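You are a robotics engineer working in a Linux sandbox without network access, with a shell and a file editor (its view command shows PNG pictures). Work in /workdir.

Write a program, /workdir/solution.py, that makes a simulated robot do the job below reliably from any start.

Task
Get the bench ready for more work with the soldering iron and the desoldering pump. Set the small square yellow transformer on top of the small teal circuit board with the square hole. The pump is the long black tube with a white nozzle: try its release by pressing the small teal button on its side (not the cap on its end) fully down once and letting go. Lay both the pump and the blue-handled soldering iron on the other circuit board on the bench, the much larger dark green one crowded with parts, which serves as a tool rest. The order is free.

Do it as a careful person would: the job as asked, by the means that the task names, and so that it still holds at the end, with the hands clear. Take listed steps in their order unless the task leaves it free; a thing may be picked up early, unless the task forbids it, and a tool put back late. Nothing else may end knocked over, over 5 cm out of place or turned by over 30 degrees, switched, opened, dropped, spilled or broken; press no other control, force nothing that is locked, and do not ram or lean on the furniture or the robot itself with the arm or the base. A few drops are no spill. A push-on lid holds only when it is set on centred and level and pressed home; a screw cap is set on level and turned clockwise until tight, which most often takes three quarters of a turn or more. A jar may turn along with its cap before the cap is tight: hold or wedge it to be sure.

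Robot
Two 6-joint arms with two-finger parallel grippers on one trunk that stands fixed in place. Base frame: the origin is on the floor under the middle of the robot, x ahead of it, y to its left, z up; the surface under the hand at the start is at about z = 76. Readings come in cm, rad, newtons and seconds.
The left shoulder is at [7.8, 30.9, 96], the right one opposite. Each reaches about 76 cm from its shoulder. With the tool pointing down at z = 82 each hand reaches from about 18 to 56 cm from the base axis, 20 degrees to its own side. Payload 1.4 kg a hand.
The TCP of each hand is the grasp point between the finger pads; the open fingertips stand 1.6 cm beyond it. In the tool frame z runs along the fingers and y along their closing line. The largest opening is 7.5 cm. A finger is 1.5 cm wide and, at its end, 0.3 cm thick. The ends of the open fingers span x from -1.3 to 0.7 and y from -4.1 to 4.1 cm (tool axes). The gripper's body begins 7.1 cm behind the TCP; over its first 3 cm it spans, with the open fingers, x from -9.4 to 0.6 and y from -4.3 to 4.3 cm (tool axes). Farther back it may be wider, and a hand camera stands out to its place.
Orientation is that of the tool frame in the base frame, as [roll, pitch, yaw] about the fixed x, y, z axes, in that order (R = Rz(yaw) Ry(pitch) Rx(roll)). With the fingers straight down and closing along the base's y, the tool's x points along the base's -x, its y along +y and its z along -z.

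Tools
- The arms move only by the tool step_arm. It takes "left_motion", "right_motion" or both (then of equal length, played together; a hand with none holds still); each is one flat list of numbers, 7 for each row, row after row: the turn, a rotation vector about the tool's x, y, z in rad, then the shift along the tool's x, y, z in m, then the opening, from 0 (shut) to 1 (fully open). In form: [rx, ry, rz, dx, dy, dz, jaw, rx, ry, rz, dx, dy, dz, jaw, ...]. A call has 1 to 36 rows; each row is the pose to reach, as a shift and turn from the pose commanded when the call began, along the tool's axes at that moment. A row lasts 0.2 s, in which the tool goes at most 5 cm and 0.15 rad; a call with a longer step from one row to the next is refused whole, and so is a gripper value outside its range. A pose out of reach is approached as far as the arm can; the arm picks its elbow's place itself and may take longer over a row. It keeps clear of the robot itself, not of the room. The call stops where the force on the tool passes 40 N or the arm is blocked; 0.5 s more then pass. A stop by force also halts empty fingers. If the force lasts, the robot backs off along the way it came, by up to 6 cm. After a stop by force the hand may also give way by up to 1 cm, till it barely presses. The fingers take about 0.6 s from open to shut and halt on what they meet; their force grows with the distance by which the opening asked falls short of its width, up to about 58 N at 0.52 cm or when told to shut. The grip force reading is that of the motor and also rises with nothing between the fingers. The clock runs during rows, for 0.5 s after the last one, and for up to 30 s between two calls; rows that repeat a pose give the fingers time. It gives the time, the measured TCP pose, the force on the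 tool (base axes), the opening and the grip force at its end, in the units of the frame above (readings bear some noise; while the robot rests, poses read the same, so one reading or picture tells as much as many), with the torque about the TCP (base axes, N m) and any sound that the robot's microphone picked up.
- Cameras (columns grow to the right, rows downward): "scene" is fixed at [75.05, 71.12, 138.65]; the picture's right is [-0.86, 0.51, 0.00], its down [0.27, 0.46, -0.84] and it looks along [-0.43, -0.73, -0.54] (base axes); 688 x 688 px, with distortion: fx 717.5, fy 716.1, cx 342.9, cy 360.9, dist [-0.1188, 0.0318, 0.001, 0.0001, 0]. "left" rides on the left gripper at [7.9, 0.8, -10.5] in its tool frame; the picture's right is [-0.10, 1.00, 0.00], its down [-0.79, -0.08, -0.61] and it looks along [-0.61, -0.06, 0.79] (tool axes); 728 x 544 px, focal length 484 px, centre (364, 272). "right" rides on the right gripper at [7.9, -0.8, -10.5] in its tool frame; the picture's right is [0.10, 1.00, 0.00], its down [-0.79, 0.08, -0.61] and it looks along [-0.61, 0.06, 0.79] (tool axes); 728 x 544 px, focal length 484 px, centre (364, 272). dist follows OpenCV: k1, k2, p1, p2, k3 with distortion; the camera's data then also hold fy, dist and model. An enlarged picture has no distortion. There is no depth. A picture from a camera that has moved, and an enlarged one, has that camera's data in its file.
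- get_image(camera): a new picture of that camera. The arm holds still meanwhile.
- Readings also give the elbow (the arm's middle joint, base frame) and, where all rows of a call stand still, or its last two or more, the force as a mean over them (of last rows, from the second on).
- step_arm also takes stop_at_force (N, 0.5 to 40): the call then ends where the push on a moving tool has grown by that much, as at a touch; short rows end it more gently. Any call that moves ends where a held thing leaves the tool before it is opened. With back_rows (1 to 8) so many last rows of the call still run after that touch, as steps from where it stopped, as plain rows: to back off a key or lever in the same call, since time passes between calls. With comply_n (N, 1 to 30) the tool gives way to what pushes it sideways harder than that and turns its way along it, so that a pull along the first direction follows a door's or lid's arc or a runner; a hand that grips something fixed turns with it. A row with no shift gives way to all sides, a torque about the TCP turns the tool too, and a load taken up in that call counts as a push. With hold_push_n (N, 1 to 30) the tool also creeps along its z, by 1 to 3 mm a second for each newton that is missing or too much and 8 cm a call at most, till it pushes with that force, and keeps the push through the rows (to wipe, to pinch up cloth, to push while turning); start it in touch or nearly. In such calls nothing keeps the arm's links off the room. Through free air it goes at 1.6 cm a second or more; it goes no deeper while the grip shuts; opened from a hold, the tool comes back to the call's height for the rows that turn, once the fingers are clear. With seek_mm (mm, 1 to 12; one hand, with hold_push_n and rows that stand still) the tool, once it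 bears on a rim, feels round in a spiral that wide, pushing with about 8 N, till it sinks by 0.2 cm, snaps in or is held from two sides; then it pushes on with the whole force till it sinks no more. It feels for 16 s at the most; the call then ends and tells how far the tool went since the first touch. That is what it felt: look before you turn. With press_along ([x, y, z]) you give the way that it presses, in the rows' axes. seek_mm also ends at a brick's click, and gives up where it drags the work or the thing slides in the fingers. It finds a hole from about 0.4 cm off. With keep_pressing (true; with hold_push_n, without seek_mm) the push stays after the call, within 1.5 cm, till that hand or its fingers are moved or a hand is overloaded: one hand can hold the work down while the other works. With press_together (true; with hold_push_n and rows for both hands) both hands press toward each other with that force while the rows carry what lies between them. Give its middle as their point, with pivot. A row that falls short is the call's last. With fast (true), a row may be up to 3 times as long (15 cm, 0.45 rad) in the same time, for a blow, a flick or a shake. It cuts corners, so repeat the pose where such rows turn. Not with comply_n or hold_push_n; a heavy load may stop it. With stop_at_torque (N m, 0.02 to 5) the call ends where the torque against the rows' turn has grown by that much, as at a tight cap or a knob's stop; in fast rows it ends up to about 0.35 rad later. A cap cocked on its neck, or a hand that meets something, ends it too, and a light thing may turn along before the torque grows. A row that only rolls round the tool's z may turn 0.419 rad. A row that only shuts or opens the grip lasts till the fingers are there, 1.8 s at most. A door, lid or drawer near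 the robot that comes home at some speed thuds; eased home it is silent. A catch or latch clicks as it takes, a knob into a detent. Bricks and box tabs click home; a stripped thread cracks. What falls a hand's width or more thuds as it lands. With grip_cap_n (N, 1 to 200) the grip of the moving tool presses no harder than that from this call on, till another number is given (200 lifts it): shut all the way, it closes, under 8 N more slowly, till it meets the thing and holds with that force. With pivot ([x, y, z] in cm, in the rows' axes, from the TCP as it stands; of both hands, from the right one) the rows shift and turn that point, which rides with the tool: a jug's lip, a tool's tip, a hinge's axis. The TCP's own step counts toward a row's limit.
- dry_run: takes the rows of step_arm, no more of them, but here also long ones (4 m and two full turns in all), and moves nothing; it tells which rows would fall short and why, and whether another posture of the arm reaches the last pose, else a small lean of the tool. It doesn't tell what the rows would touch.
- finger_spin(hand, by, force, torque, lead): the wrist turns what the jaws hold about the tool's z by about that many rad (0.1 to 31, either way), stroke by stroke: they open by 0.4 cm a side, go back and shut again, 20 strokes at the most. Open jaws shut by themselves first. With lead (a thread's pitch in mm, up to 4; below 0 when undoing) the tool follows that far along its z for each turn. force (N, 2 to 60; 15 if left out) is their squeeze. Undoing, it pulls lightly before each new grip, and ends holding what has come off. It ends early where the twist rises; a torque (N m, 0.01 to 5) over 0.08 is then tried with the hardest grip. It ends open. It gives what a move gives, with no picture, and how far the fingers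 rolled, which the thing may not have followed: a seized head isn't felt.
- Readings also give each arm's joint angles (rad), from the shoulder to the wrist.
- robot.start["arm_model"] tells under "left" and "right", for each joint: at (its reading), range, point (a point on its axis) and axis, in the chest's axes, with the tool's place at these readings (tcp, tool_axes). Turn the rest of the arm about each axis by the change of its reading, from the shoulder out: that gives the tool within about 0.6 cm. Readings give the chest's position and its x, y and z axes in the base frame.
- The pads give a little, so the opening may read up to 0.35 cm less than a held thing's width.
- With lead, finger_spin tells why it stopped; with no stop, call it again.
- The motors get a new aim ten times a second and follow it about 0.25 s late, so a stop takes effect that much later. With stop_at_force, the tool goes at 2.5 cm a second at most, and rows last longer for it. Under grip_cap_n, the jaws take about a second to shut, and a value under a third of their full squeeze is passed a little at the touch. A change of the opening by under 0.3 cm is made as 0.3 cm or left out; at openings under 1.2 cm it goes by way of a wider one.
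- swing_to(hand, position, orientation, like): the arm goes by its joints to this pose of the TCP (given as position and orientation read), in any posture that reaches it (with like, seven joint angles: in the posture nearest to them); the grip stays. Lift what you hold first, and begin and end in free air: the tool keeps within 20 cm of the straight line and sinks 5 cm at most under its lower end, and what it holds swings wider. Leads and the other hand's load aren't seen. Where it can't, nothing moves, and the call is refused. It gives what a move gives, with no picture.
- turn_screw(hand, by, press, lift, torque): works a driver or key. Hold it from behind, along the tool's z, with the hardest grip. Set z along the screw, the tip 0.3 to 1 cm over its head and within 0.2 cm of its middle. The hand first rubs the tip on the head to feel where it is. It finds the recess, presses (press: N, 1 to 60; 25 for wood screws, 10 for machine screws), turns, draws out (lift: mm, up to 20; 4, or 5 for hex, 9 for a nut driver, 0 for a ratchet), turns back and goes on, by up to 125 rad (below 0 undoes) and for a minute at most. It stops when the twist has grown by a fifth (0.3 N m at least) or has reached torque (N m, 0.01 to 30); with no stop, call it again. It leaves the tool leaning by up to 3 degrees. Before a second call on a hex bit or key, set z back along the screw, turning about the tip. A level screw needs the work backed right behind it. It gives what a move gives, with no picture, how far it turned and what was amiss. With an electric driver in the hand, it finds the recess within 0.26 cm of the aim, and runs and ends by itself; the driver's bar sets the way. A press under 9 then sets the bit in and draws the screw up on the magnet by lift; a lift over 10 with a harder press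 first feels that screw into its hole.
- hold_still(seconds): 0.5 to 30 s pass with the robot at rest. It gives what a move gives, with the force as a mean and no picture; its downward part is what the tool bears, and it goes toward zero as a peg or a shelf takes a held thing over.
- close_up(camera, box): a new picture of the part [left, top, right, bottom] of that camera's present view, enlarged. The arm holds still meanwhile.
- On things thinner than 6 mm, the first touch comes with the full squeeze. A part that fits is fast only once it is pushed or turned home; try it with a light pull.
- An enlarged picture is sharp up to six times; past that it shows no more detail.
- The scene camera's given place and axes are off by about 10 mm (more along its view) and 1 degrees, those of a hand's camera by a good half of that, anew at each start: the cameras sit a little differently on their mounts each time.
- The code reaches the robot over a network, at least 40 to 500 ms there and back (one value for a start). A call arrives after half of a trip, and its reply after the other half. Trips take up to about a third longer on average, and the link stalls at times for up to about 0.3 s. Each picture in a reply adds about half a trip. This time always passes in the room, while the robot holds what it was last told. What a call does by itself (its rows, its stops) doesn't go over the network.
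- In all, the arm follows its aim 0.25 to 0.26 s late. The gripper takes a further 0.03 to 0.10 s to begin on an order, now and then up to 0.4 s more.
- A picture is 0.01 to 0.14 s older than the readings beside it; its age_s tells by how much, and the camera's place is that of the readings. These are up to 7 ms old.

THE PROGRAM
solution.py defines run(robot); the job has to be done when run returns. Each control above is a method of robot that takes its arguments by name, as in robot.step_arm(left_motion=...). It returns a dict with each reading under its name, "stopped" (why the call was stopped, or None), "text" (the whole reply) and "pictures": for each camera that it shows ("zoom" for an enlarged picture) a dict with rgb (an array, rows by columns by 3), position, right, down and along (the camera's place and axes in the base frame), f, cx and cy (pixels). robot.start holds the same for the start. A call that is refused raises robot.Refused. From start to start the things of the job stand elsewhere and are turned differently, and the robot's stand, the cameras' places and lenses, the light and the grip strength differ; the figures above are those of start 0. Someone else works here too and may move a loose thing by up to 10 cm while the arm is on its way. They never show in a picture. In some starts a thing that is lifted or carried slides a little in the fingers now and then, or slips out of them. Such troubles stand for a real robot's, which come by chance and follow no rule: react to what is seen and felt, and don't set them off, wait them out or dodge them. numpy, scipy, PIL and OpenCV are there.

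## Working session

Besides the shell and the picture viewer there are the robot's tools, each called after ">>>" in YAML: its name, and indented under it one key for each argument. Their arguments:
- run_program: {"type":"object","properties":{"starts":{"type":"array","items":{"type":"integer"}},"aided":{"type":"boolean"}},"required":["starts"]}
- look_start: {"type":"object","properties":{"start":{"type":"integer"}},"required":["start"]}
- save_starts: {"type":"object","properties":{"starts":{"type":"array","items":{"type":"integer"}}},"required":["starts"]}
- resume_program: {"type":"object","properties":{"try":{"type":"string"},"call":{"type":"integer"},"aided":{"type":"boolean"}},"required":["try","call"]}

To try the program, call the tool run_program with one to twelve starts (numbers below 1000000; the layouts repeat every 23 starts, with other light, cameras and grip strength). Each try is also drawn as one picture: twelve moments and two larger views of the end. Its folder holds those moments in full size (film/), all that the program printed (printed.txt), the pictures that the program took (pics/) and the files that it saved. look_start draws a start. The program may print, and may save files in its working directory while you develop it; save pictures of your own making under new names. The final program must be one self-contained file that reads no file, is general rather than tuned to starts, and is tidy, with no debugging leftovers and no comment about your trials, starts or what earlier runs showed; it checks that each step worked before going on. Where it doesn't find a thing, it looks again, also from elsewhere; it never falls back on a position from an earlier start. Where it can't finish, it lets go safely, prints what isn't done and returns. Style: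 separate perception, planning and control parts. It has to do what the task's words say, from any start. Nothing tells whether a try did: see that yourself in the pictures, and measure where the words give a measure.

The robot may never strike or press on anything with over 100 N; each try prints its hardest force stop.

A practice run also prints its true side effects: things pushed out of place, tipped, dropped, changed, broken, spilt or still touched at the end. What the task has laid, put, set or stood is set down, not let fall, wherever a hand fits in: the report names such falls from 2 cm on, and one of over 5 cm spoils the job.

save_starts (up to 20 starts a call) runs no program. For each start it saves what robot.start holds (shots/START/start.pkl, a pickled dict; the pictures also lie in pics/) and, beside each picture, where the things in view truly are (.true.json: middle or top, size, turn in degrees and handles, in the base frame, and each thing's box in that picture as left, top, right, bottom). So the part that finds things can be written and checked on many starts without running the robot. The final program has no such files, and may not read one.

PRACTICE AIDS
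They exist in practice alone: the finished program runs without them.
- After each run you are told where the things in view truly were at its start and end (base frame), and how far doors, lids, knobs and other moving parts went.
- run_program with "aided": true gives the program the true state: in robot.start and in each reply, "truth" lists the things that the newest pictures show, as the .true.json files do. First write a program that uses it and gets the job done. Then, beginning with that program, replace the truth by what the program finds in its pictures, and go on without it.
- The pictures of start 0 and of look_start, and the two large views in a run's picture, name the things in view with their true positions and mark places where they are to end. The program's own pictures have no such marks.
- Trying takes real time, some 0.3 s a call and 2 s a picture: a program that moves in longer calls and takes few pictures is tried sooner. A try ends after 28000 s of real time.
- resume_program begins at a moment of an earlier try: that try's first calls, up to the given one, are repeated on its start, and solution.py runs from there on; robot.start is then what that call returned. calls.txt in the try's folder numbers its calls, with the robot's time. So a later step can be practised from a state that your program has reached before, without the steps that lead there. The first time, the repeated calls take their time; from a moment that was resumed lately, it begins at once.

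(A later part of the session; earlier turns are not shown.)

```bash
cd /workdir; cat src/60_task.py
```

```text
# ----------------------------------------------------------------------------------------------
# The job
# ----------------------------------------------------------------------------------------------

# Poses of the left hand (x, y, z, and yaw, pitch, roll in degrees); the right one mirrors them.
REST = (26, 34, 96, 0, 0, 0)
SURVEY = [(30, 12, 95, 0, 0, 0), (38, 5, 90, -10, 5, 0), (50, 12, 87, -15, 22, 0), (38, 14, 87, -75, 0, 0),
          (40, 12, 86, 0, 5, -35), (40, 18, 84, 0, 0, 15), (40, 20, 88, 60, 0, 0), (32, 24, 86, -10, -18, 0), REST]
GRIP_FORCE = {IRON: 35, PUMP: 40, TRANSFORMER: 20}
BUTTON_FORCE = 50
# The opening that the fingers read with the button fully down between them.
PRESSED_WIDTH = (2.13, 2.42)
MOST_SLANT = 38 * DEG
DETOUR_COST = 2.5
TRIES = 12
SEARCHES = 2


def stance(hand, x, y, z, yaw, pitch, roll):
    return tool_pose((x, SIDE[hand] * y, z), SIDE[hand] * yaw * DEG, pitch * DEG, SIDE[hand] * roll * DEG)


class Job:
    def __init__(self, robot):
        readings = dict(robot.start)
        self.failures = (StepFailed, robot.Refused)
        self.arms = {}
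        for hand in HANDS:
            self.arms[hand] = Arm(robot, readings, hand, self.arms)
        self.models = {hand: arm.model for hand, arm in self.arms.items()}
        self.places, self.sights = {}, {}
        self.tries, self.searches = dict.fromkeys(GOALS, TRIES), dict.fromkeys(SIZE, SEARCHES)
        self.detours = dict.fromkeys(GOALS, 0)
        self.pinches = {name: [] for name in GOALS}
        self.in_place = dict.fromkeys(GOALS, False)
        self.pressed, self.upper_tool = False, None

    # Looking

    def rest(self, hand):
        arm, pose = self.arms[hand], stance(hand, *REST)
        if separation(arm.pose, pose)[0] > 5:
            arm.travel(pose)

    def use(self, hand):
        """This hand's arm, with the other one out of its way."""
        self.rest(OTHER[hand])
        return self.arms[hand]

    def look_from(self, hand, poses):
        arm, sights = self.use(hand), []
        for pose in poses:
            arm.travel(pose)
            arm.open(FULL_OPENING)
            sights.append(arm.look())
        return sights

    def survey(self):
        return [sight for hand in HANDS for sight in self.look_from(hand, [stance(hand, *pose) for pose in SURVEY])]

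    def prepare(self):
        sights = self.survey()
        calibrate(self.models, [sight.view for sight in sights])
        for name in (*SURFACE, *GOALS):
            self.note(name, sights, least=0.1)

    def note(self, name, sights, least=LEAST_SCORE):
        """Keeps the thing's pose if these views show it. Tells whether they do."""
        pose = BoardMap(name, sights).find(least) if name in SURFACE else find_thing(name, sights, self.places, least)
        if pose is not None:
            self.places[name] = pose
        return pose is not None

    def locate(self, name):
        """Finds the thing afresh from close by, searching the bench if need be."""
        for attempt, twist in enumerate((0, 20, -20, 35, -35) if self.searches[name] > 0 else ()):
            if name in self.places:
                target = self.places[name][:3, 3]
                hand = "left" if target[1] > 0 else "right"
                turns, distance = (np.array([-50, 0, 50]) + twist) * DEG, 22 + SIZE[name][0] / 3 + attempt
                sights = self.look_from(hand, plan_vantages(self.models[hand], target, distance, turns))
                if self.note(name, sights):
                    if norm(self.places[name][:3, 3] - target) < 3:
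                        self.sights[name] = sights
                        return
                    continue
                if attempt == 0 and self.note(name, sights, least=0.1):
                    continue
            self.note(name, self.survey(), least=0.1)
        self.searches[name] -= 1
        raise StepFailed(f"the {name} is not to be found")

    def may_stay(self, name):
        """Looks whether the thing is done with and on its board, or has to wait since the other tool lies on it."""
        self.in_place[name] = False
        self.locate(GOALS[name])
        self.locate(name)
        if name != TRANSFORMER and self.upper_tool and tools_cross(self.places):
            return name != self.upper_tool
        self.in_place[name] = is_in_place(name, self.places)
        return self.in_place[name] and (self.pressed or name != PUMP)

    def order(self):
        """The iron goes first and draws its cord away, unless the cord would drag the pump along by its cap."""
        if self.attempt(self.locate, PUMP) and cord_hooks_cap(self.sights[PUMP], self.places[PUMP]):
            return PUMP, IRON, TRANSFORMER
        return IRON, PUMP, TRANSFORMER

    # Handling

    def cord_cost(self, name, along):
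        """A cost for a place of the fingers near which the cord lies, or has held the thing back."""
        seen = cord_share(self.sights[name], name, self.places[name], along)
        return min(24 * seen, 4) + sum(max(0, 1 - abs(along - pinch) / 2.5) for pinch in self.pinches[name])

    def plan(self, handling):
        """The cost of a handling, with the cord in mind, and the hand and grip for it."""
        spots = {along: cost + self.cord_cost(handling.name, along) for along, cost in handling.spots.items()}
        with suppress(StepFailed):
            return plan_grasp(self.models, replace(handling, spots=spots), self.places)
        return np.inf, None, None

    def straddle(self, arm, handling, grip):
        """Brings the fingers down on both sides of the thing, looking on the way. Returns the grip that they have."""
        name, width = handling.name, handling.width
        hover = plan_rise(arm.model, grip.on(self.places[name]))
        arm.travel(plan_rise(arm.model, hover, TRAVEL_HEIGHT + 3))
        arm.move(hover, step=1.0)
        arm.open(FULL_OPENING)
        self.confirm(name, arm.look())
        arm.open(width + APPROACH_GAP)
        arm.move(backed(grip.on(self.places[name]), HOVER), grip.on(self.places[name]), step=0.7)
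        arm.settle(grip.on(self.places[name]), 0.25)
        self.confirm(name, arm.look(), near=True)
        arm.settle(grip.on(self.places[name]), 0.25)
        arm.open(width + 0.7)
        grip = grip.deepest(name, width + 0.4)
        arm.settle(grip.on(self.places[name]), 0.12)
        if name == PUMP and self.places[name][2, 3] < BENCH_Z + SIZE[name][2] / 2 + 0.4:
            self.feel_depth(arm, handling, grip)
        return grip

    @staticmethod
    def feel_depth(arm, handling, grip):
        """Touches the bench with the fingertips, then leaves them the room that they need where they let go."""
        arm.lower(0.8)
        first, last = (replace(grip, roll=roll).deepest(handling.name, arm.opening).setback
                       for roll in (grip.roll, handling.last_twist))
        if last > first + 0.08:
            arm.move(backed(arm.pose, last - first))

    def confirm(self, name, sight, near=False):
        """Makes sure that the thing still lies where the hand is about to take it."""
        pose = track_thing(name, sight, self.places[name])
        if pose is not None:
            self.places[name] = pose
        elif not (near and shows_body(name, sight, self.places[name])):
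            self.note(name, [sight], least=0.5)
            raise StepFailed(f"the {name} is no longer where it was seen")

    @staticmethod
    def feel(arm, name):
        if abs(arm.width - GRIP_WIDTH[name] + 0.15) > 0.6:
            raise StepFailed(f"the fingers are {arm.width:.1f} cm apart and do not hold the {name}")

    def lift(self, arm, name, grip):
        arm.shut(GRIP_FORCE[name])
        self.feel(arm, name)
        arm.load, self.in_place[name] = (name, grip), False
        self.upper_tool = self.upper_tool if name == TRANSFORMER else name
        arm.move(*plan_lift(arm.model, name, grip.on(self.places[name]), self.places), step=0.8)
        self.feel(arm, name)

    def set_down(self, arm, handling, snag=None):
        """Carries the load low over the bench to one of its goals and lowers it until it is borne."""
        name, grip = arm.load
        tool, board = plan_set_down(arm.model, handling, grip)[1], GOALS[name]
        on_board = lies_on(tool, board, self.places[board])
        height = CARRY_HEIGHT[name] - on_board * SURFACE[board]
        if snag is None:
            way = plan_carry(arm.model, name, arm.pose, moved(tool, height * UP), self.places)
        else:
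            way = plan_hop(arm.model, arm.pose, moved(tool, height * UP), self.places[name], snag)
        self.use(arm.hand).carry(way)
        self.feel(arm, name)
        pose = track_board(board, self.sights[board], arm.look(), self.places[board]) if on_board else None
        if pose is not None and separation(pose, self.places[board])[0] > 1.5:
            self.places[board] = pose
            raise StepFailed(f"the {board} is no longer where it was seen")
        arm.move(moved(tool, (height / 2 if on_board else 0.8) * UP), step=0.7)
        if not arm.lower(4.0):
            raise StepFailed(f"nothing bears the {name}")
        self.follow_load(arm)
        arm.let_go()

    def shift(self, arm, handling, grip):
        """Takes the thing to one of its goals, or lays it down again if the fingers have caught the cord with it."""
        snag = find_snag(self.sights[IRON], self.places) if handling.name == IRON else None
        self.lift(arm, handling.name, grip)
        try:
            self.set_down(arm, handling, snag)
        except HeldBack as trouble:
            print(f"Trouble: {trouble}")
            self.pinches[handling.name].append(grip.along)
            self.set_down(arm, turning(handling.name, self.places, grip, arm.pose))

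    def parking(self, name, roll=0.0):
        return parking(name, self.places, self.sights[name] + self.sights[GOALS[name]], roll)

    def follow_load(self, arm):
        """Expects the thing that this hand has carried right under the hand."""
        name, grip = arm.load
        self.places[name] = levelled(arm.pose @ inverse(grip.pose))
        self.places[name][2, 3] = min(self.places[name][2, 3], BENCH_Z + 2.5)

    def press(self, arm):
        """Squeezes the release button down once and lets it go."""
        arm.shut(BUTTON_FORCE)
        self.pressed = PRESSED_WIDTH[0] < arm.width < PRESSED_WIDTH[1]
        arm.let_go(BUTTON_SPAN)
        if not self.pressed:
            raise StepFailed("the fingers did not get the button down")

    def advance(self, name):
        """Does the next thing that this one needs, or first lays it down more handily if it lies awkwardly for that."""
        to_press = name == PUMP and not self.pressed
        slant = button_slant(self.places[name]) if to_press else 0.0
        handling = squeezing(self.places) if to_press else laying(name, self.places)
        plan = self.plan(handling) if abs(slant) < MOST_SLANT else (np.inf, None, None)
        if plan[0] > DETOUR_COST:
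            detour = self.parking(name, -slant)
            other = self.plan(detour)
            if plan[0] > other[0] + DETOUR_COST * 3 ** self.detours[name]:
                handling, plan = detour, other
                self.detours[name] += 1
        cost, hand, grip = plan
        if cost == np.inf:
            raise StepFailed(f"there is no way to grasp the {name}")
        arm = self.use(hand)
        grip = self.straddle(arm, handling, grip)
        if handling.goals:
            self.shift(arm, handling, grip)
        else:
            self.press(arm)

    def free_hands(self):
        """Takes the empty hands away, and sets down on the bench what a hand still holds."""
        for arm in self.arms.values():
            if arm.load and arm.holds and not self.attempt(self.set_down, arm, self.parking(arm.load[0])) and arm.holds:
                self.attempt(arm.lower, arm.pose[2, 3] - BENCH_Z)
            if arm.load:
                self.follow_load(arm)
            if arm.opening < FULL_OPENING:
                self.attempt(arm.let_go)
            self.attempt(self.rest, arm.hand)
            self.attempt(arm.open, FULL_OPENING)

    def attempt(self, step, *arguments):
        try:
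            step(*arguments)
        except self.failures as trouble:
            print(f"Trouble: {trouble}")
            return False
        return True

    # The whole

    def see_to(self, name):
        """Looks at the thing and brings it to its board until it lies there. Tells whether it was left alone."""
        tries = self.tries[name]
        while self.tries[name] >= 0:
            try:
                if self.may_stay(name) or self.tries[name] == 0:
                    break
                self.advance(name)
            except self.failures as trouble:
                print(f"Trouble: {trouble}")
                self.free_hands()
            self.tries[name] -= 1
        return self.tries[name] == tries

    def work(self):
        if self.attempt(self.prepare) or self.attempt(self.prepare):
            order = self.order()
            while not all([self.see_to(name) for name in order]):
                pass
        self.free_hands()
        left = [f"the {name} is not on the {board}" for name, board in GOALS.items() if not self.in_place[name]]
        left += [] if self.pressed else ["the pump's release is not tried"]
        print("Not done: " + "; ".join(left) if left else "The job is done.")


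def run(robot):
    Job(robot).work()
```

>>> run_program:
  starts: [1400,1401,1402,1403,1404,1405,1406,1408]
  aided: true

```text
start 1400: the program ran to its end; ended at 1612 s after 933 calls; force stops 0; side effects: none; picture: runs/038_start1400/film.png
truly, at the start (base frame, cm): small transformer middle [40.1, 27.0, 76.6], turned -155.0 degrees; power circuit board middle [32.1, 6.7, 76.9], turned -48.0 degrees; pump release button middle [51.0, 26.3, 78.1], slid to -0.0 (shut 0.0, open 0.2); desoldering pump middle [51.4, 23.4, 77.1], turned -94.0 degrees; wide green scrap board middle [45.6, -21.4, 76.8], turned -87.0 degrees; soldering iron middle [57.3, -0.5, 77.1], turned -179.0 degrees; pump plunger middle [51.8, 31.1, 77.1], slid to -0.0 (shut 0.0, open 4.0); large screwdriver middle [76.0, 33.5, 77.1], turned -15.0 degrees; iron temperature wheel middle [63.3, -0.6, 77.6], turned to 25.0 degrees (shut -125.0, open 125.0); soldering iron cord middle [72.7, 14.3, 76.7]; nipper handle middle [76.5, 34.0, 77.8], turned to 29.8 degrees (shut 0.0, open 30.0); small screwdriver middle [78.3, 29.2, 76.7], turned -18.0 degrees
truly, at the end (base frame, cm): small transformer middle [40.1, 27.0, 76.6], turned -155.0 degrees; power circuit board middle [32.1, 6.7, 76.9], turned -48.0 degrees; pump release button middle [43.0, 4.7, 76.5], slid to -0.0 (shut 0.0, open 0.2); desoldering pump middle [42.5, 1.6, 77.1], turned -119.0 degrees; wide green scrap board middle [45.6, -21.4, 76.8], turned -87.0 degrees; soldering iron middle [47.6, -21.0, 78.2], turned -88.0 degrees; iron temperature wheel middle [47.6, -15.0, 78.2], turned to 25.0 degrees (shut -125.0, open 125.0); white solvent dish middle [64.0, -29.0, 77.7], turned -90.0 degrees
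truly, parts that move: pump release button slides from 0 (shut) to 2 (open) mm: -0 at the start, -0 to 2 on the way, -0 at the end; pump plunger slides from 0 (shut) to 40 (open) mm: -0 at the start, -0 to -0 on the way, -0 at the end; iron temperature wheel turns from -125 (shut) to 125 (open) degrees: 25 at the start, 25 to 25 on the way, 25 at the end; nipper handle turns from 0 (shut) to 30 (open) degrees: 29.8 at the start, 29.8 to 29.8 on the way, 29.8 at the end; bench outlet switch turns from -12 (shut) to 12 (open) degrees: -12 at the start, -12 to -12 on the way, -12 at the end
933 (1 troubles) end

start 1401: the program ran to its end; ended at 1188 s after 853 calls; force stops 0; side effects: none; picture: runs/038_start1401/film.png
truly, at the start (base frame, cm): small transformer middle [28.0, 27.3, 76.6], turned -111.0 degrees; power circuit board middle [33.1, 9.1, 76.9], turned -108.0 degrees; pump release button middle [44.7, 17.4, 77.9], slid to -0.0 (shut 0.0, open 0.2); desoldering pump middle [46.8, 15.2, 77.1], turned -63.0 degrees; wide green scrap board middle [40.6, -15.0, 76.8], turned 30.0 degrees; soldering iron middle [52.4, 1.7, 77.1], turned 0.0 degrees; pump plunger middle [43.3, 22.1, 77.1], slid to -0.0 (shut 0.0, open 4.0); iron temperature wheel middle [46.3, 1.5, 77.7], turned to 25.0 degrees (shut -125.0, open 125.0); soldering iron cord middle [60.2, 15.8, 76.7]; large screwdriver middle [76.0, 33.5, 77.1], turned -15.0 degrees
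truly, at the end (base frame, cm): small transformer middle [28.0, 27.3, 76.6], turned -111.0 degrees; power circuit board middle [33.1, 9.1, 76.9], turned -108.0 degrees; pump release button middle [46.5, 17.1, 77.5], slid to -0.0 (shut 0.0, open 0.2); desoldering pump middle [48.5, 14.7, 77.3], turned -29.0 degrees; wide green scrap board middle [40.6, -15.0, 76.8], turned 30.0 degrees; soldering iron middle [52.3, 1.6, 77.2], turned -1.0 degrees; pump plunger middle [41.7, 18.4, 77.5], slid to -0.0 (shut 0.0, open 4.0); white solvent dish middle [64.0, -29.0, 77.7], turned -90.0 degrees; iron temperature wheel middle [46.3, 1.5, 77.7], turned to 25.0 degrees (shut -125.0, open 125.0); soldering iron cord middle [60.2, 15.8, 76.7]
truly, parts that move: pump release button slides from 0 (shut) to 2 (open) mm: -0 at the start, -0 to 2 on the way, -0 at the end; pump plunger slides from 0 (shut) to 40 (open) mm: -0 at the start, -0 to -0 on the way, -0 at the end; iron temperature wheel turns from -125 (shut) to 125 (open) degrees: 25 at the start, 25 to 25 on the way, 25 at the end; nipper handle turns from 0 (shut) to 30 (open) degrees: 29.8 at the start, 29.8 to 29.8 on the way, 29.8 at the end; tweezer leaf turns from 0 (shut) to 3 (open) degrees: 3.2 at the start, 3.2 to 3.2 on the way, 3.2 at the end
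853 (1 troubles) end

start 1402: the program ran to its end; ended at 1382 s after 925 calls; force stops 0; side effects: none; picture: runs/038_start1402/film.png
truly, at the start (base frame, cm): small transformer middle [33.6, 21.6, 76.6], turned 179.0 degrees; power circuit board middle [31.0, 11.7, 76.9], turned 78.0 degrees; pump release button middle [46.2, 17.1, 78.1], slid to -0.0 (shut 0.0, open 0.2); desoldering pump middle [45.5, 14.2, 77.1], turned -114.0 degrees; wide green scrap board middle [38.2, -21.8, 76.8], turned 19.0 degrees; soldering iron middle [54.9, -5.9, 77.3], turned 175.0 degrees; pump plunger middle [48.7, 21.3, 77.1], slid to -0.0 (shut 0.0, open 4.0); iron temperature wheel middle [60.9, -6.5, 78.1], turned to 25.0 degrees (shut -125.0, open 125.0); large screwdriver middle [76.0, 28.5, 77.1], turned -15.0 degrees; soldering iron cord middle [67.1, -0.6, 77.0]; white solvent dish middle [64.0, -34.0, 77.7], turned -90.0 degrees
truly, at the end (base frame, cm): small transformer middle [33.6, 21.6, 76.6], turned 179.0 degrees; power circuit board middle [31.0, 11.7, 76.9], turned 78.0 degrees; pump release button middle [50.4, 3.5, 76.5], slid to -0.0 (shut 0.0, open 0.2); desoldering pump middle [47.5, 2.5, 77.1], turned 179.0 degrees; wide green scrap board middle [38.2, -21.8, 76.8], turned 19.0 degrees; soldering iron middle [39.0, -26.2, 78.0], turned -152.0 degrees; iron temperature wheel middle [44.5, -23.6, 78.1], turned to 25.0 degrees (shut -125.0, open 125.0); white solvent dish middle [64.0, -34.0, 77.7], turned -90.0 degrees; soldering iron cord middle [59.9, -13.4, 77.4]
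truly, parts that move: pump release button slides from 0 (shut) to 2 (open) mm: -0 at the start, -0 to 2 on the way, -0 at the end; pump plunger slides from 0 (shut) to 40 (open) mm: -0 at the start, -0 to -0 on the way, -0 at the end; iron temperature wheel turns from -125 (shut) to 125 (open) degrees: 25 at the start, 25 to 25 on the way, 25 at the end; nipper handle turns from 0 (shut) to 30 (open) degrees: 29.8 at the start, 29.8 to 29.8 on the way, 29.8 at the end; bench outlet switch turns from -12 (shut) to 12 (open) degrees: -12 at the start, -12 to -12 on the way, -12 at the end
925 (1 troubles) end

start 1403: the program ran to its end; ended at 1547 s after 935 calls; force stops 0; side effects: none; picture: runs/038_start1403/film.png
truly, at the start (base frame, cm): small transformer middle [38.5, 20.9, 76.6], turned 172.0 degrees; power circuit board middle [33.4, -4.3, 76.9], turned 88.0 degrees; pump release button middle [43.1, 6.1, 78.1], slid to -0.0 (shut 0.0, open 0.2); desoldering pump middle [43.8, 3.2, 77.1], turned -89.0 degrees; wide green scrap board middle [42.1, -36.6, 76.8], turned -95.0 degrees; soldering iron middle [54.3, -12.0, 77.1], turned 1.0 degrees; pump plunger middle [43.6, 10.9, 77.1], slid to -0.0 (shut 0.0, open 4.0); iron temperature wheel middle [48.3, -12.3, 77.6], turned to 25.0 degrees (shut -125.0, open 125.0); soldering iron cord middle [61.0, -1.2, 76.8]; large screwdriver middle [76.0, 23.5, 77.1], turned -15.0 degrees
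truly, at the end (base frame, cm): small transformer middle [38.5, 20.9, 76.6], turned 172.0 degrees; power circuit board middle [33.4, -4.3, 76.9], turned 88.0 degrees; pump release button middle [46.7, 8.8, 76.5], slid to -0.0 (shut 0.0, open 0.2); desoldering pump middle [47.0, 5.8, 77.1], turned -64.0 degrees; wide green scrap board middle [42.1, -36.6, 76.8], turned -95.0 degrees; soldering iron middle [44.4, -37.2, 78.2], turned -94.0 degrees; iron temperature wheel middle [44.7, -31.1, 78.2], turned to 25.0 degrees (shut -125.0, open 125.0); pump plunger middle [43.6, 12.7, 77.1], slid to -0.0 (shut 0.0, open 4.0)
truly, parts that move: pump release button slides from 0 (shut) to 2 (open) mm: -0 at the start, -0 to 2 on the way, -0 at the end; pump plunger slides from 0 (shut) to 40 (open) mm: -0 at the start, -0 to -0 on the way, -0 at the end; iron temperature wheel turns from -125 (shut) to 125 (open) degrees: 25 at the start, 25 to 25 on the way, 25 at the end; nipper handle turns from 0 (shut) to 30 (open) degrees: 29.8 at the start, 29.8 to 29.8 on the way, 29.8 at the end
935 (1 troubles) end

start 1404: the program ran to its end; ended at 1655 s after 876 calls; force stops 0; side effects: none; picture: runs/038_start1404/film.png
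truly, at the start (base frame, cm): small transformer middle [29.2, 13.1, 76.6], turned 93.0 degrees; power circuit board middle [36.8, 2.3, 76.9], turned 7.0 degrees; pump release button middle [48.6, 25.1, 78.1], slid to -0.0 (shut 0.0, open 0.2); desoldering pump middle [47.4, 22.4, 77.1], turned -124.0 degrees; wide green scrap board middle [42.1, -22.2, 76.8], turned 96.0 degrees; soldering iron middle [59.1, -0.8, 77.1], turned -170.0 degrees; pump plunger middle [51.7, 28.8, 77.1], slid to -0.0 (shut 0.0, open 4.0); large screwdriver middle [76.0, 33.5, 77.1], turned -15.0 degrees; iron temperature wheel middle [65.0, 0.0, 77.6], turned to 25.0 degrees (shut -125.0, open 125.0); soldering iron cord middle [73.1, 15.4, 76.7]
truly, at the end (base frame, cm): small transformer middle [29.2, 13.1, 76.6], turned 93.0 degrees; power circuit board middle [36.8, 2.3, 76.9], turned 7.0 degrees; desoldering pump middle [46.8, 13.6, 77.1], turned 157.0 degrees; wide green scrap board middle [42.1, -22.2, 76.8], turned 96.0 degrees; soldering iron middle [45.3, -22.2, 78.1], turned -87.0 degrees; iron temperature wheel middle [45.6, -16.2, 77.9], turned to 25.0 degrees (shut -125.0, open 125.0); pump plunger middle [53.9, 10.5, 77.1], slid to -0.0 (shut 0.0, open 4.0); white solvent dish middle [64.0, -29.0, 77.7], turned -90.0 degrees; large screwdriver middle [76.0, 33.5, 77.1], turned -15.0 degrees
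truly, parts that move: pump release button slides from 0 (shut) to 2 (open) mm: -0 at the start, -0 to 2 on the way, -0 at the end; pump plunger slides from 0 (shut) to 40 (open) mm: -0 at the start, -0 to -0 on the way, -0 at the end; iron temperature wheel turns from -125 (shut) to 125 (open) degrees: 25 at the start, 25 to 25 on the way, 25 at the end; nipper handle turns from 0 (shut) to 30 (open) degrees: 29.8 at the start, 29.8 to 29.8 on the way, 29.8 at the end; bench outlet switch turns from -12 (shut) to 12 (open) degrees: -12 at the start, -12 to -12 on the way, -12 at the end
876 (0 troubles) end

start 1405: the program ran to its end; ended at 1317 s after 886 calls; force stops 0; side effects: none; picture: runs/038_start1405/film.png
truly, at the start (base frame, cm): small transformer middle [37.6, 10.4, 76.6], turned 169.0 degrees; power circuit board middle [27.1, 12.5, 76.9], turned -94.0 degrees; pump release button middle [45.6, 21.1, 78.1], slid to -0.0 (shut 0.0, open 0.2); desoldering pump middle [45.8, 18.2, 77.1], turned -98.0 degrees; wide green scrap board middle [44.5, -15.6, 76.8], turned -94.0 degrees; soldering iron middle [57.3, 0.5, 77.1], turned -173.0 degrees; pump plunger middle [46.8, 25.8, 77.1], slid to -0.0 (shut 0.0, open 4.0); iron temperature wheel middle [63.3, 1.0, 77.6], turned to 25.0 degrees (shut -125.0, open 125.0)
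truly, at the end (base frame, cm): small transformer middle [37.6, 10.4, 76.6], turned 169.0 degrees; power circuit board middle [27.1, 12.5, 76.9], turned -94.0 degrees; pump release button middle [44.8, 6.6, 77.7], slid to -0.0 (shut 0.0, open 0.2); desoldering pump middle [42.8, 4.3, 77.1], turned -149.0 degrees; wide green scrap board middle [44.5, -15.6, 76.8], turned -94.0 degrees; soldering iron middle [46.4, -16.1, 78.2], turned -96.0 degrees; iron temperature wheel middle [47.3, -10.1, 78.2], turned to 25.0 degrees (shut -125.0, open 125.0); white solvent dish middle [59.0, -29.0, 77.7], turned -90.0 degrees; pump plunger middle [49.5, 8.2, 77.1], slid to -0.0 (shut 0.0, open 4.0); large screwdriver middle [71.0, 33.5, 77.1], turned -15.0 degrees
truly, parts that move: pump release button slides from 0 (shut) to 2 (open) mm: -0 at the start, -0 to 2 on the way, -0 at the end; pump plunger slides from 0 (shut) to 40 (open) mm: -0 at the start, -0 to -0 on the way, -0 at the end; iron temperature wheel turns from -125 (shut) to 125 (open) degrees: 25 at the start, 25 to 25 on the way, 25 at the end; nipper handle turns from 0 (shut) to 30 (open) degrees: 29.8 at the start, 29.8 to 29.8 on the way, 29.8 at the end; bench outlet switch turns from -12 (shut) to 12 (open) degrees: -12 at the start, -12 to -12 on the way, -12 at the end
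886 (0 troubles) end

start 1406: the program ran to its end; ended at 1770 s after 1002 calls; force stops 0; side effects: none; picture: runs/038_start1406/film.png
truly, at the start (base frame, cm): small transformer middle [35.7, 24.5, 76.6], turned 8.0 degrees; power circuit board middle [33.3, -3.3, 76.9], turned 88.0 degrees; pump release button middle [40.0, 14.6, 78.1], slid to -0.0 (shut 0.0, open 0.2); desoldering pump middle [37.3, 13.3, 77.1], turned -166.0 degrees; wide green scrap board middle [43.8, -26.9, 76.8], turned 32.0 degrees; soldering iron middle [60.6, -7.9, 77.1], turned -2.0 degrees; pump plunger middle [44.8, 15.2, 77.1], slid to -0.0 (shut 0.0, open 4.0); iron temperature wheel middle [54.5, -7.5, 77.6], turned to 25.0 degrees (shut -125.0, open 125.0); soldering iron cord middle [63.0, 4.0, 76.8]; large screwdriver middle [76.0, 28.5, 77.1], turned -15.0 degrees; white solvent dish middle [64.0, -34.0, 77.7], turned -90.0 degrees
truly, at the end (base frame, cm): small transformer middle [35.7, 24.5, 76.6], turned 8.0 degrees; power circuit board middle [33.3, -3.3, 76.9], turned 88.0 degrees; pump release button middle [46.4, 1.9, 76.5], slid to -0.0 (shut 0.0, open 0.2); desoldering pump middle [45.4, 4.8, 77.1], turned 90.0 degrees; wide green scrap board middle [43.8, -26.9, 76.8], turned 32.0 degrees; soldering iron middle [46.4, -29.3, 77.8], turned 24.0 degrees; iron temperature wheel middle [40.9, -31.6, 78.8], turned to 25.0 degrees (shut -125.0, open 125.0); soldering iron cord middle [57.0, -15.5, 77.3]; pump plunger middle [45.4, -3.0, 77.1], slid to -0.0 (shut 0.0, open 4.0); white solvent dish middle [64.0, -34.0, 77.7], turned -90.0 degrees; large screwdriver middle [76.0, 28.5, 77.1], turned -15.0 degrees
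truly, parts that move: pump release button slides from 0 (shut) to 2 (open) mm: -0 at the start, -0 to 2 on the way, -0 at the end; pump plunger slides from 0 (shut) to 40 (open) mm: -0 at the start, -0 to -0 on the way, -0 at the end; iron temperature wheel turns from -125 (shut) to 125 (open) degrees: 25 at the start, 25 to 25 on the way, 25 at the end; nipper handle turns from 0 (shut) to 30 (open) degrees: 29.8 at the start, 29.8 to 29.8 on the way, 29.8 at the end; bench outlet switch turns from -12 (shut) to 12 (open) degrees: -12 at the start, -12 to -12 on the way, -12 at the end
1002 (4 troubles) end

start 1408: the program ran to its end; ended at 1580 s after 908 calls; force stops 0; side effects: none; picture: runs/038_start1408/film.png
truly, at the start (base frame, cm): small transformer middle [36.4, 15.4, 76.6], turned -148.0 degrees; power circuit board middle [31.0, 4.3, 76.9], turned -102.0 degrees; pump release button middle [46.3, 21.3, 77.9], slid to -0.0 (shut 0.0, open 0.2); desoldering pump middle [47.1, 18.4, 77.1], turned -91.0 degrees; wide green scrap board middle [40.0, -26.2, 76.8], turned 89.0 degrees; soldering iron middle [52.0, -7.4, 77.1], turned 3.0 degrees; iron temperature wheel middle [46.0, -7.9, 77.7], turned to 25.0 degrees (shut -125.0, open 125.0); pump plunger middle [47.1, 26.1, 77.1], slid to -0.0 (shut 0.0, open 4.0); soldering iron cord middle [60.7, 7.6, 76.9]; white solvent dish middle [64.0, -34.0, 77.7], turned -90.0 degrees; steel parts dish middle [72.0, -23.0, 77.0], turned -90.0 degrees; large screwdriver middle [76.0, 28.5, 77.1], turned -15.0 degrees
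truly, at the end (base frame, cm): small transformer middle [36.4, 15.4, 76.6], turned -148.0 degrees; power circuit board middle [31.0, 4.3, 76.9], turned -102.0 degrees; pump release button middle [51.8, 0.1, 77.1], slid to -0.0 (shut 0.0, open 0.2); desoldering pump middle [50.6, 3.0, 77.1], turned 91.0 degrees; wide green scrap board middle [40.0, -26.2, 76.8], turned 89.0 degrees; soldering iron middle [42.3, -26.1, 78.4], turned -90.0 degrees; iron temperature wheel middle [42.0, -20.1, 78.6], turned to 25.0 degrees (shut -125.0, open 125.0); white solvent dish middle [64.0, -34.0, 77.7], turned -90.0 degrees; pump plunger middle [50.7, -4.7, 77.1], slid to -0.0 (shut 0.0, open 4.0)
truly, parts that move: pump release button slides from 0 (shut) to 2 (open) mm: -0 at the start, -0 to 2 on the way, -0 at the end; iron temperature wheel turns from -125 (shut) to 125 (open) degrees: 25 at the start, 25 to 25 on the way, 25 at the end; pump plunger slides from 0 (shut) to 40 (open) mm: -0 at the start, -0 to -0 on the way, -0 at the end; nipper handle turns from 0 (shut) to 30 (open) degrees: 29.8 at the start, 29.8 to 29.8 on the way, 29.8 at the end; bench outlet switch turns from -12 (shut) to 12 (open) degrees: -12 at the start, -12 to -12 on the way, -12 at the end
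908 (1 troubles) end
```

```bash
cd /workdir; cat src/10_head.py src/50_control.py
```

```text
"""Tidies a soldering bench with two arms.

The hand cameras first calibrate the arms against the bench top. Then the iron is laid on the
green board. The pump is rolled onto its side, its release is squeezed down once between the
fingers, and it is laid beside the iron. The transformer is set on the teal board. Every step is
looked at again before the next one. Lengths are in cm, angles in rad, poses are 4 x 4 matrices.
"""
import heapq
import itertools
from contextlib import suppress
from dataclasses import dataclass, replace
from functools import cache, cached_property, partial

import cv2
import numpy as np
from scipy.ndimage import map_coordinates
from scipy.optimize import least_squares
from scipy.spatial.transform import Rotation

HANDS = ("left", "right")
SIDE = {"left": 1, "right": -1}
OTHER = {"left": "right", "right": "left"}
DEG = np.pi / 180
UP = np.array([0.0, 0.0, 1.0])
FINGERS_DOWN = np.diag([-1.0, 1.0, -1.0])
BENCH_Z = 76.0
FULL_OPENING = 7.5


class StepFailed(Exception):
    """A step did not work as planned; it may be tried again."""


class HeldBack(StepFailed):
    """The carried thing does not come along freely."""


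# ----------------------------------------------------------------------------------------------
# Geometry and kinematics
# ----------------------------------------------------------------------------------------------

def turn(rotvec):
    return cv2.Rodrigues(np.asarray(rotvec, float))[0]


def turn_vector(rotation):
    return Rotation.from_matrix(rotation).as_rotvec()


def pose_of(position=(0, 0, 0), rotation=np.eye(3)):
    pose = np.eye(4)
    pose[:3, :3], pose[:3, 3] = rotation, position
    return pose


def inverse(pose):
    return pose_of(-pose[:3, :3].T @ pose[:3, 3], pose[:3, :3].T)


def moved(pose, shift):
    """The pose shifted along the base's axes."""
    return pose_of(pose[:3, 3] + shift, pose[:3, :3])


def transform(pose, points):
    return np.asarray(points, float) @ pose[:3, :3].T + pose[:3, 3]


def transform_all(poses, points):
    return points @ poses[:, :3, :3].transpose(0, 2, 1) + poses[:, None, :3, 3]


def separation(a, b):
    """Distance and angle between two poses."""
    return norm(a[:3, 3] - b[:3, 3]), norm(turn_vector(a[:3, :3].T @ b[:3, :3]))


def norm(vectors):
    return np.linalg.norm(vectors, axis=-1)


def unit(vectors):
    return vectors / (norm(vectors)[..., None] + 1e-12)


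def heading(yaw):
    return np.array([np.cos(yaw), np.sin(yaw), 0.0])


def yaw_of(vector):
    return np.arctan2(vector[1], vector[0])


def roll_of(pose):
    return np.arctan2(pose[2, 1], pose[2, 2])


def wrap(angle, period=2 * np.pi):
    return (angle + period / 2) % period - period / 2


def level_pose(position, yaw):
    return pose_of(position, turn([0, 0, yaw]))


def levelled(pose):
    return level_pose(pose[:3, 3], yaw_of(pose[:3, 0]))


def with_roll(pose, roll):
    """The pose turned about its x axis till it has this roll."""
    return levelled(pose) @ pose_of(rotation=turn([0, -np.arcsin(pose[2, 0]), 0]) @ turn([roll, 0, 0]))


def backed(tool, distance):
    """The tool's pose drawn back along its fingers."""
    return moved(tool, -distance * tool[:3, 2])


def tool_pose(position, yaw=0.0, pitch=0.0, roll=0.0):
    """Fingers down and camera facing `yaw`; they lean ahead by `pitch` and left by `roll`."""
    rotation = turn([0, 0, yaw]) @ turn([roll, 0, 0]) @ turn([0, -pitch, 0])
    return pose_of(position, rotation @ FINGERS_DOWN)


def tool_angles(pose):
    """The yaw, pitch and roll that `tool_pose` would take for this pose."""
    return np.array([np.arctan2(-pose[0, 1], pose[1, 1]), np.arctan2(-pose[2, 0], -pose[2, 2]),
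                     np.arcsin(np.clip(pose[2, 1], -1, 1))])


class ArmModel:
    """One arm's kinematics, with the errors of its readings and of its camera's mount."""

    JOINTS = [0, 1, 3, 4, 5, 6]
    LINK_WEIGHTS = np.array([0.0, 10.0, 9.0, 5.0, 0.0, 10.0])
    LIMIT_MARGIN = 0.03
    ELBOW_RANGE = (0.5, 2.8)
    STRETCH_RESERVE = 0.2
    LONGEST = 60.0

    def __init__(self, start, hand):
        model = start["arm_model"][hand]
        chest = pose_of(start["chest position"], np.array(start["chest axes"]).T)
        self.home = np.array(model["at"])[self.JOINTS]
        self.points = transform(chest, model["point"])[self.JOINTS]
        self.axes = unit(np.array(model["axis"])[self.JOINTS] @ chest[:3, :3].T)
        self.tool = chest @ pose_of(model["tcp"], np.array(model["tool_axes"]).T)
        self.tool[:3, :3] = turn(turn_vector(self.tool[:3, :3]))
        self.wrist = transform(inverse(self.tool), self.points[5]) - [0, 0, 3.5]
        limits = np.array(model["range"])[self.JOINTS] + [self.LIMIT_MARGIN, -self.LIMIT_MARGIN]
        limits[2] = self.ELBOW_RANGE
        self.low, self.high = limits.T
        self.offsets = np.zeros(6)
        self.softness = np.zeros(6)
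        self.base_shift = np.zeros(3)
        self.mount_error = np.eye(4)

    def chain(self, angles):
        """The tool's pose, and a point on each joint's axis and its direction."""
        rotation, shift, points, axes = np.eye(3), np.zeros(3), [], []
        for point, axis, change in zip(self.points, self.axes, angles - self.home):
            points.append(rotation @ point + shift)
            axes.append(rotation @ axis)
            rotation = rotation @ turn(axis * change)
            shift = points[-1] - rotation @ point
        return pose_of(shift, rotation) @ self.tool, np.array(points), np.array(axes)

    def gravity_torques(self, angles):
        tool, points, axes = self.chain(angles)
        middles = (points + np.vstack([points[1:], points[5] + 6 * tool[:3, 2]])) / 2
        levers = [self.LINK_WEIGHTS[j:] @ (middles[j:] - points[j]) / 100 for j in range(6)]
        return np.sum(np.cross(levers, -UP) * axes, axis=1)

    def angle_errors(self, angles):
        return self.offsets + self.softness * self.gravity_torques(angles)

    def read_pose(self, angles):
        return self.chain(angles)[0]

    def true_pose(self, angles):
        return moved(self.read_pose(angles + self.angle_errors(angles)), self.base_shift)

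    def bearing(self, position):
        """The direction from the shoulder to a place."""
        return yaw_of(position - self.points[0])

    def solve(self, pose, seed=None):
        """The joint readings at which the tool truly has this pose, or None."""
        angles = self.home.copy() if seed is None else seed.copy()
        if seed is None:
            angles[0] += self.axes[0, 2] * (self.bearing(pose[:3, 3]) - self.bearing(self.points[3]))
        goal = moved(pose, -self.base_shift)
        for _ in range(2):
            errors, last = self.angle_errors(angles), np.inf
            for step in itertools.count():
                tool, points, axes = self.chain(angles + errors)
                miss = np.r_[(goal[:3, 3] - tool[:3, 3]) / 20, turn_vector(goal[:3, :3] @ tool[:3, :3].T)]
                if norm(miss) < 5e-4:
                    break
                if step > 30 or (step > 5 and norm(miss) > 0.95 * last):
                    return None
                last = norm(miss)
                jacobian = np.vstack([np.cross(axes, tool[:3, 3] - points).T / 20, axes.T])
                change = np.linalg.solve(jacobian.T @ jacobian + 1e-3 * np.eye(6), jacobian.T @ miss)
                angles = np.clip(angles + change / max(1.0, abs(change).max() / 0.6), self.low, self.high)
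        return angles

    def line(self, start, end, step, swing=0.12):
        """Poses along a straight way on which the hand never turns to face its shoulder."""
        a, b = (np.r_[pose[:3, 3], tool_angles(pose)] for pose in (start, end))
        for values in (a, b):
            values[3] = self.bearing(values[:3]) + wrap(values[3] - self.bearing(values[:3]))
        count = int(max(norm(b[:3] - a[:3]) / step, abs(b[3:] - a[3:]).sum() / swing)) + 1
        return [tool_pose(values[:3], *values[3:]) for values in np.linspace(a, b, count + 1)[1:]]

    def way(self, angles, end, step):
        """Joint readings along a way to a pose: straight if the arm can follow that, else bowed."""
        line = self.line(self.true_pose(angles), end, step)
        for bow in (0, 1, 3, 6, 9, 13, -4, -8):
            way = [angles]
            for count, pose in enumerate(line, 1):
                inwards = -bow * np.sin(np.pi * count / len(line)) * heading(self.bearing(pose[:3, 3]))
                way.append(self.solve(moved(pose, inwards), way[-1]))
                if way[-1] is None or abs(way[-1] - way[-2]).max() > 0.6:
                    break
            else:
                return way[1:]
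        for goal in (self.solve(end, angles), self.solve(end)):
            if goal is not None:
                return self.swing(angles, goal)
        raise StepFailed("a pose is out of the arm's reach")

    def swing(self, angles, goal):
        """A way on which all joints turn evenly, but for the shoulder, which keeps the tool from sinking."""
        way = np.linspace(angles, goal, int(abs(goal - angles).max() / 0.06) + 2)
        heights = np.linspace(self.read_pose(angles)[2, 3], self.read_pose(goal)[2, 3], len(way))
        for stop, height in itertools.chain(*[zip(way, heights) for _ in range(2)]):
            tool, points, axes = self.chain(stop)
            stop[1] += max(0, height - tool[2, 3]) / np.cross(axes[1], tool[:3, 3] - points[1])[2]
        return list(way[1:])

    def may_reach(self, pose):
        """A quick test that rules out poses too far away or turned too far."""
        wrist = transform(pose, self.wrist)
        sideways = np.array([self.points[0, 1] - wrist[1], wrist[0] - self.points[0, 0], 0])
        return norm(wrist - self.points[0]) < self.LONGEST and unit(sideways) @ pose[:3, 1] > -0.45

    def reaches(self, *poses, slack=0.1):
        """Whether the arm gets to all these poses with `slack` left in each joint."""
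        angles, low = None, self.low + [0, 0, min(2 * slack, self.STRETCH_RESERVE), 0, 0, 0]
        for pose in poses:
            angles = self.solve(pose, angles)
            if angles is None or min((angles - low).min(), (self.high - angles).min()) < slack:
                return False
        return True


# ----------------------------------------------------------------------------------------------
# Control
# ----------------------------------------------------------------------------------------------

class Arm:
    """Moves one hand to true poses and tells what it feels and sees."""

    MOST_ROWS = 36
    LONGEST_ROW = np.array([4.5, 0.135])
    # Friction stops each joint this far short of its aim.
    LAG = np.array([0.22, 0.55, 0.37, 0.30, 0.38, 0.32]) * DEG
    BEARING_PUSH = 0.7
    LEG_STEPS = 3
    MOST_DRAG = 2.5

    def __init__(self, robot, readings, hand, arms):
        self.robot, self.readings, self.hand, self.arms = robot, readings, hand, arms
        self.model = ArmModel(robot.start, hand)
        self.aim, self.opening, self.load = self.angles, FULL_OPENING, None
        self.take_aim()

    @property
    def angles(self):
        return np.array(self.readings[f"{self.hand}_joint angles"])[ArmModel.JOINTS]

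    @property
    def pose(self):
        return self.model.true_pose(self.angles)

    @property
    def width(self):
        return self.readings[f"{self.hand}_width"]

    @property
    def force(self):
        return np.array(self.readings[f"{self.hand}_ft_force"])

    def look(self):
        picture = self.robot.get_image(camera=self.hand)["pictures"][self.hand]
        return Colours(View(picture, self.hand, self.model, self.angles, self.width))

    def take_aim(self):
        """Makes the pose that the arm reads its aim, since rows count from the aim and that is never told."""
        self.aim = self.angles
        position, orientation, like = (self.readings[f"{self.hand}_{key}"]
                                       for key in ("position", "orientation", "joint angles"))
        with suppress(self.robot.Refused):
            self.readings.update(
                self.robot.swing_to(hand=self.hand, position=position, orientation=orientation, like=like))

    def send(self, aims, **options):
        """Plays aims, given as joint readings, with the present opening."""
        way = [self.aim]
        for aim in aims:
            length = separation(self.model.read_pose(way[-1]), self.model.read_pose(aim))
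            way += list(np.linspace(way[-1], aim, int(max(length / self.LONGEST_ROW)) + 2)[1:])
        jaw = np.clip(self.opening / FULL_OPENING, 0, 1)
        for first in range(1, len(way), self.MOST_ROWS):
            part = way[first:first + self.MOST_ROWS]
            changes = [inverse(self.model.read_pose(self.aim)) @ self.model.read_pose(aim) for aim in part]
            rows = np.concatenate([np.r_[turn_vector(c[:3, :3]), c[:3, 3] / 100, jaw] for c in changes])
            reply = self.robot.step_arm(**{f"{self.hand}_motion": rows.tolist()}, **options)
            self.readings.update(reply)
            self.aim = part[-1]
            if reply["stopped"] or "out of reach" in reply["text"]:
                for arm in self.arms.values():
                    arm.take_aim()
                raise StepFailed(f"the {self.hand} arm stopped: {reply['stopped'] or 'out of reach'}")

    def way_through(self, poses, step):
        way = [self.angles]
        for pose in poses:
            way += self.model.way(way[-1], pose, step)
        return way

    def follow(self, way):
        """Goes along a way of joint readings, with each joint aimed ahead by its lag."""
        aims = way[1:] + self.LAG * np.clip(np.diff(way, axis=0) / (0.05 * DEG), -1, 1)
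        self.send([*aims, aims[-1]])

    def move(self, *poses, step=3.0):
        self.follow(self.way_through(poses, step))

    def carry(self, poses):
        """Takes a load through the poses leg by leg, and gives way if something holds it back."""
        way = self.way_through(poses, 1.6)
        for first in range(0, len(way) - 1, self.LEG_STEPS):
            gone = way[:first + self.LEG_STEPS + 1]
            self.follow(gone[first:])
            if separation(self.pose, self.model.true_pose(gone[-1]))[0] > self.MOST_DRAG:
                self.follow(gone[::-1][:2 * self.LEG_STEPS + 1])
                raise HeldBack(f"something holds the {self.hand} hand back")

    def settle(self, pose, tolerance):
        """Works off what is left between the hand and a pose close by, unless something is in the way."""
        for leniency in (1.0, 1.2, 1.5, 2.0):
            distance, angle = separation(self.pose, pose)
            if distance < leniency * tolerance and angle < leniency * 1.5 * DEG or self.force[2] > 6:
                break
            goal = self.model.way(self.angles, pose, 3.0)[-1]
            miss, lead = goal - self.angles, self.aim - self.angles
            lead = np.where(lead * miss > 0, lead, 0.8 * self.LAG * np.clip(miss / (0.05 * DEG), -1, 1))
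            self.send([goal + lead] * 2)
        if separation(self.pose, pose)[0] > 0.7:
            raise StepFailed(f"something keeps the {self.hand} hand from its place")

    def travel(self, pose):
        """Takes the empty hand to a pose in free air, drawing it up first if it is low."""
        self.move(plan_rise(self.model, self.pose), pose)

    def lower(self, most):
        """Goes down in small steps until something bears the hand. Tells whether anything did."""
        start = self.pose
        for depth in np.arange(0.4, most + self.BEARING_PUSH, 0.4):
            self.move(moved(start, -depth * UP))
            if self.pose[2, 3] > start[2, 3] - depth + self.BEARING_PUSH:
                self.send([self.angles])
                return True
        return False

    def open(self, opening):
        if opening != self.opening:
            self.opening = opening
            self.send([self.aim] * 2)

    def shut(self, force):
        self.opening = 0.0
        self.send([self.aim] * 6, grip_cap_n=force)

    @property
    def holds(self):
        return self.opening == 0 and self.width > 0.9

    def back_off(self, distance, step):
        """Draws the hand back along its fingers, as far as the arm can."""
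        poses = (backed(self.pose, share * distance) for share in (1, 0.7, 0.4))
        self.move(next((pose for pose in poses if self.model.reaches(pose, slack=0)), self.pose), step=step)

    def let_go(self, width=0.0):
        """Opens the fingers just enough, and draws them clear before opening farther."""
        width, self.load = max(width, self.width), None
        self.open(width + 0.9)
        self.back_off(1.2, step=0.4)
        self.open(width + 2.5)
        self.back_off(HOVER, step=1.0)
```

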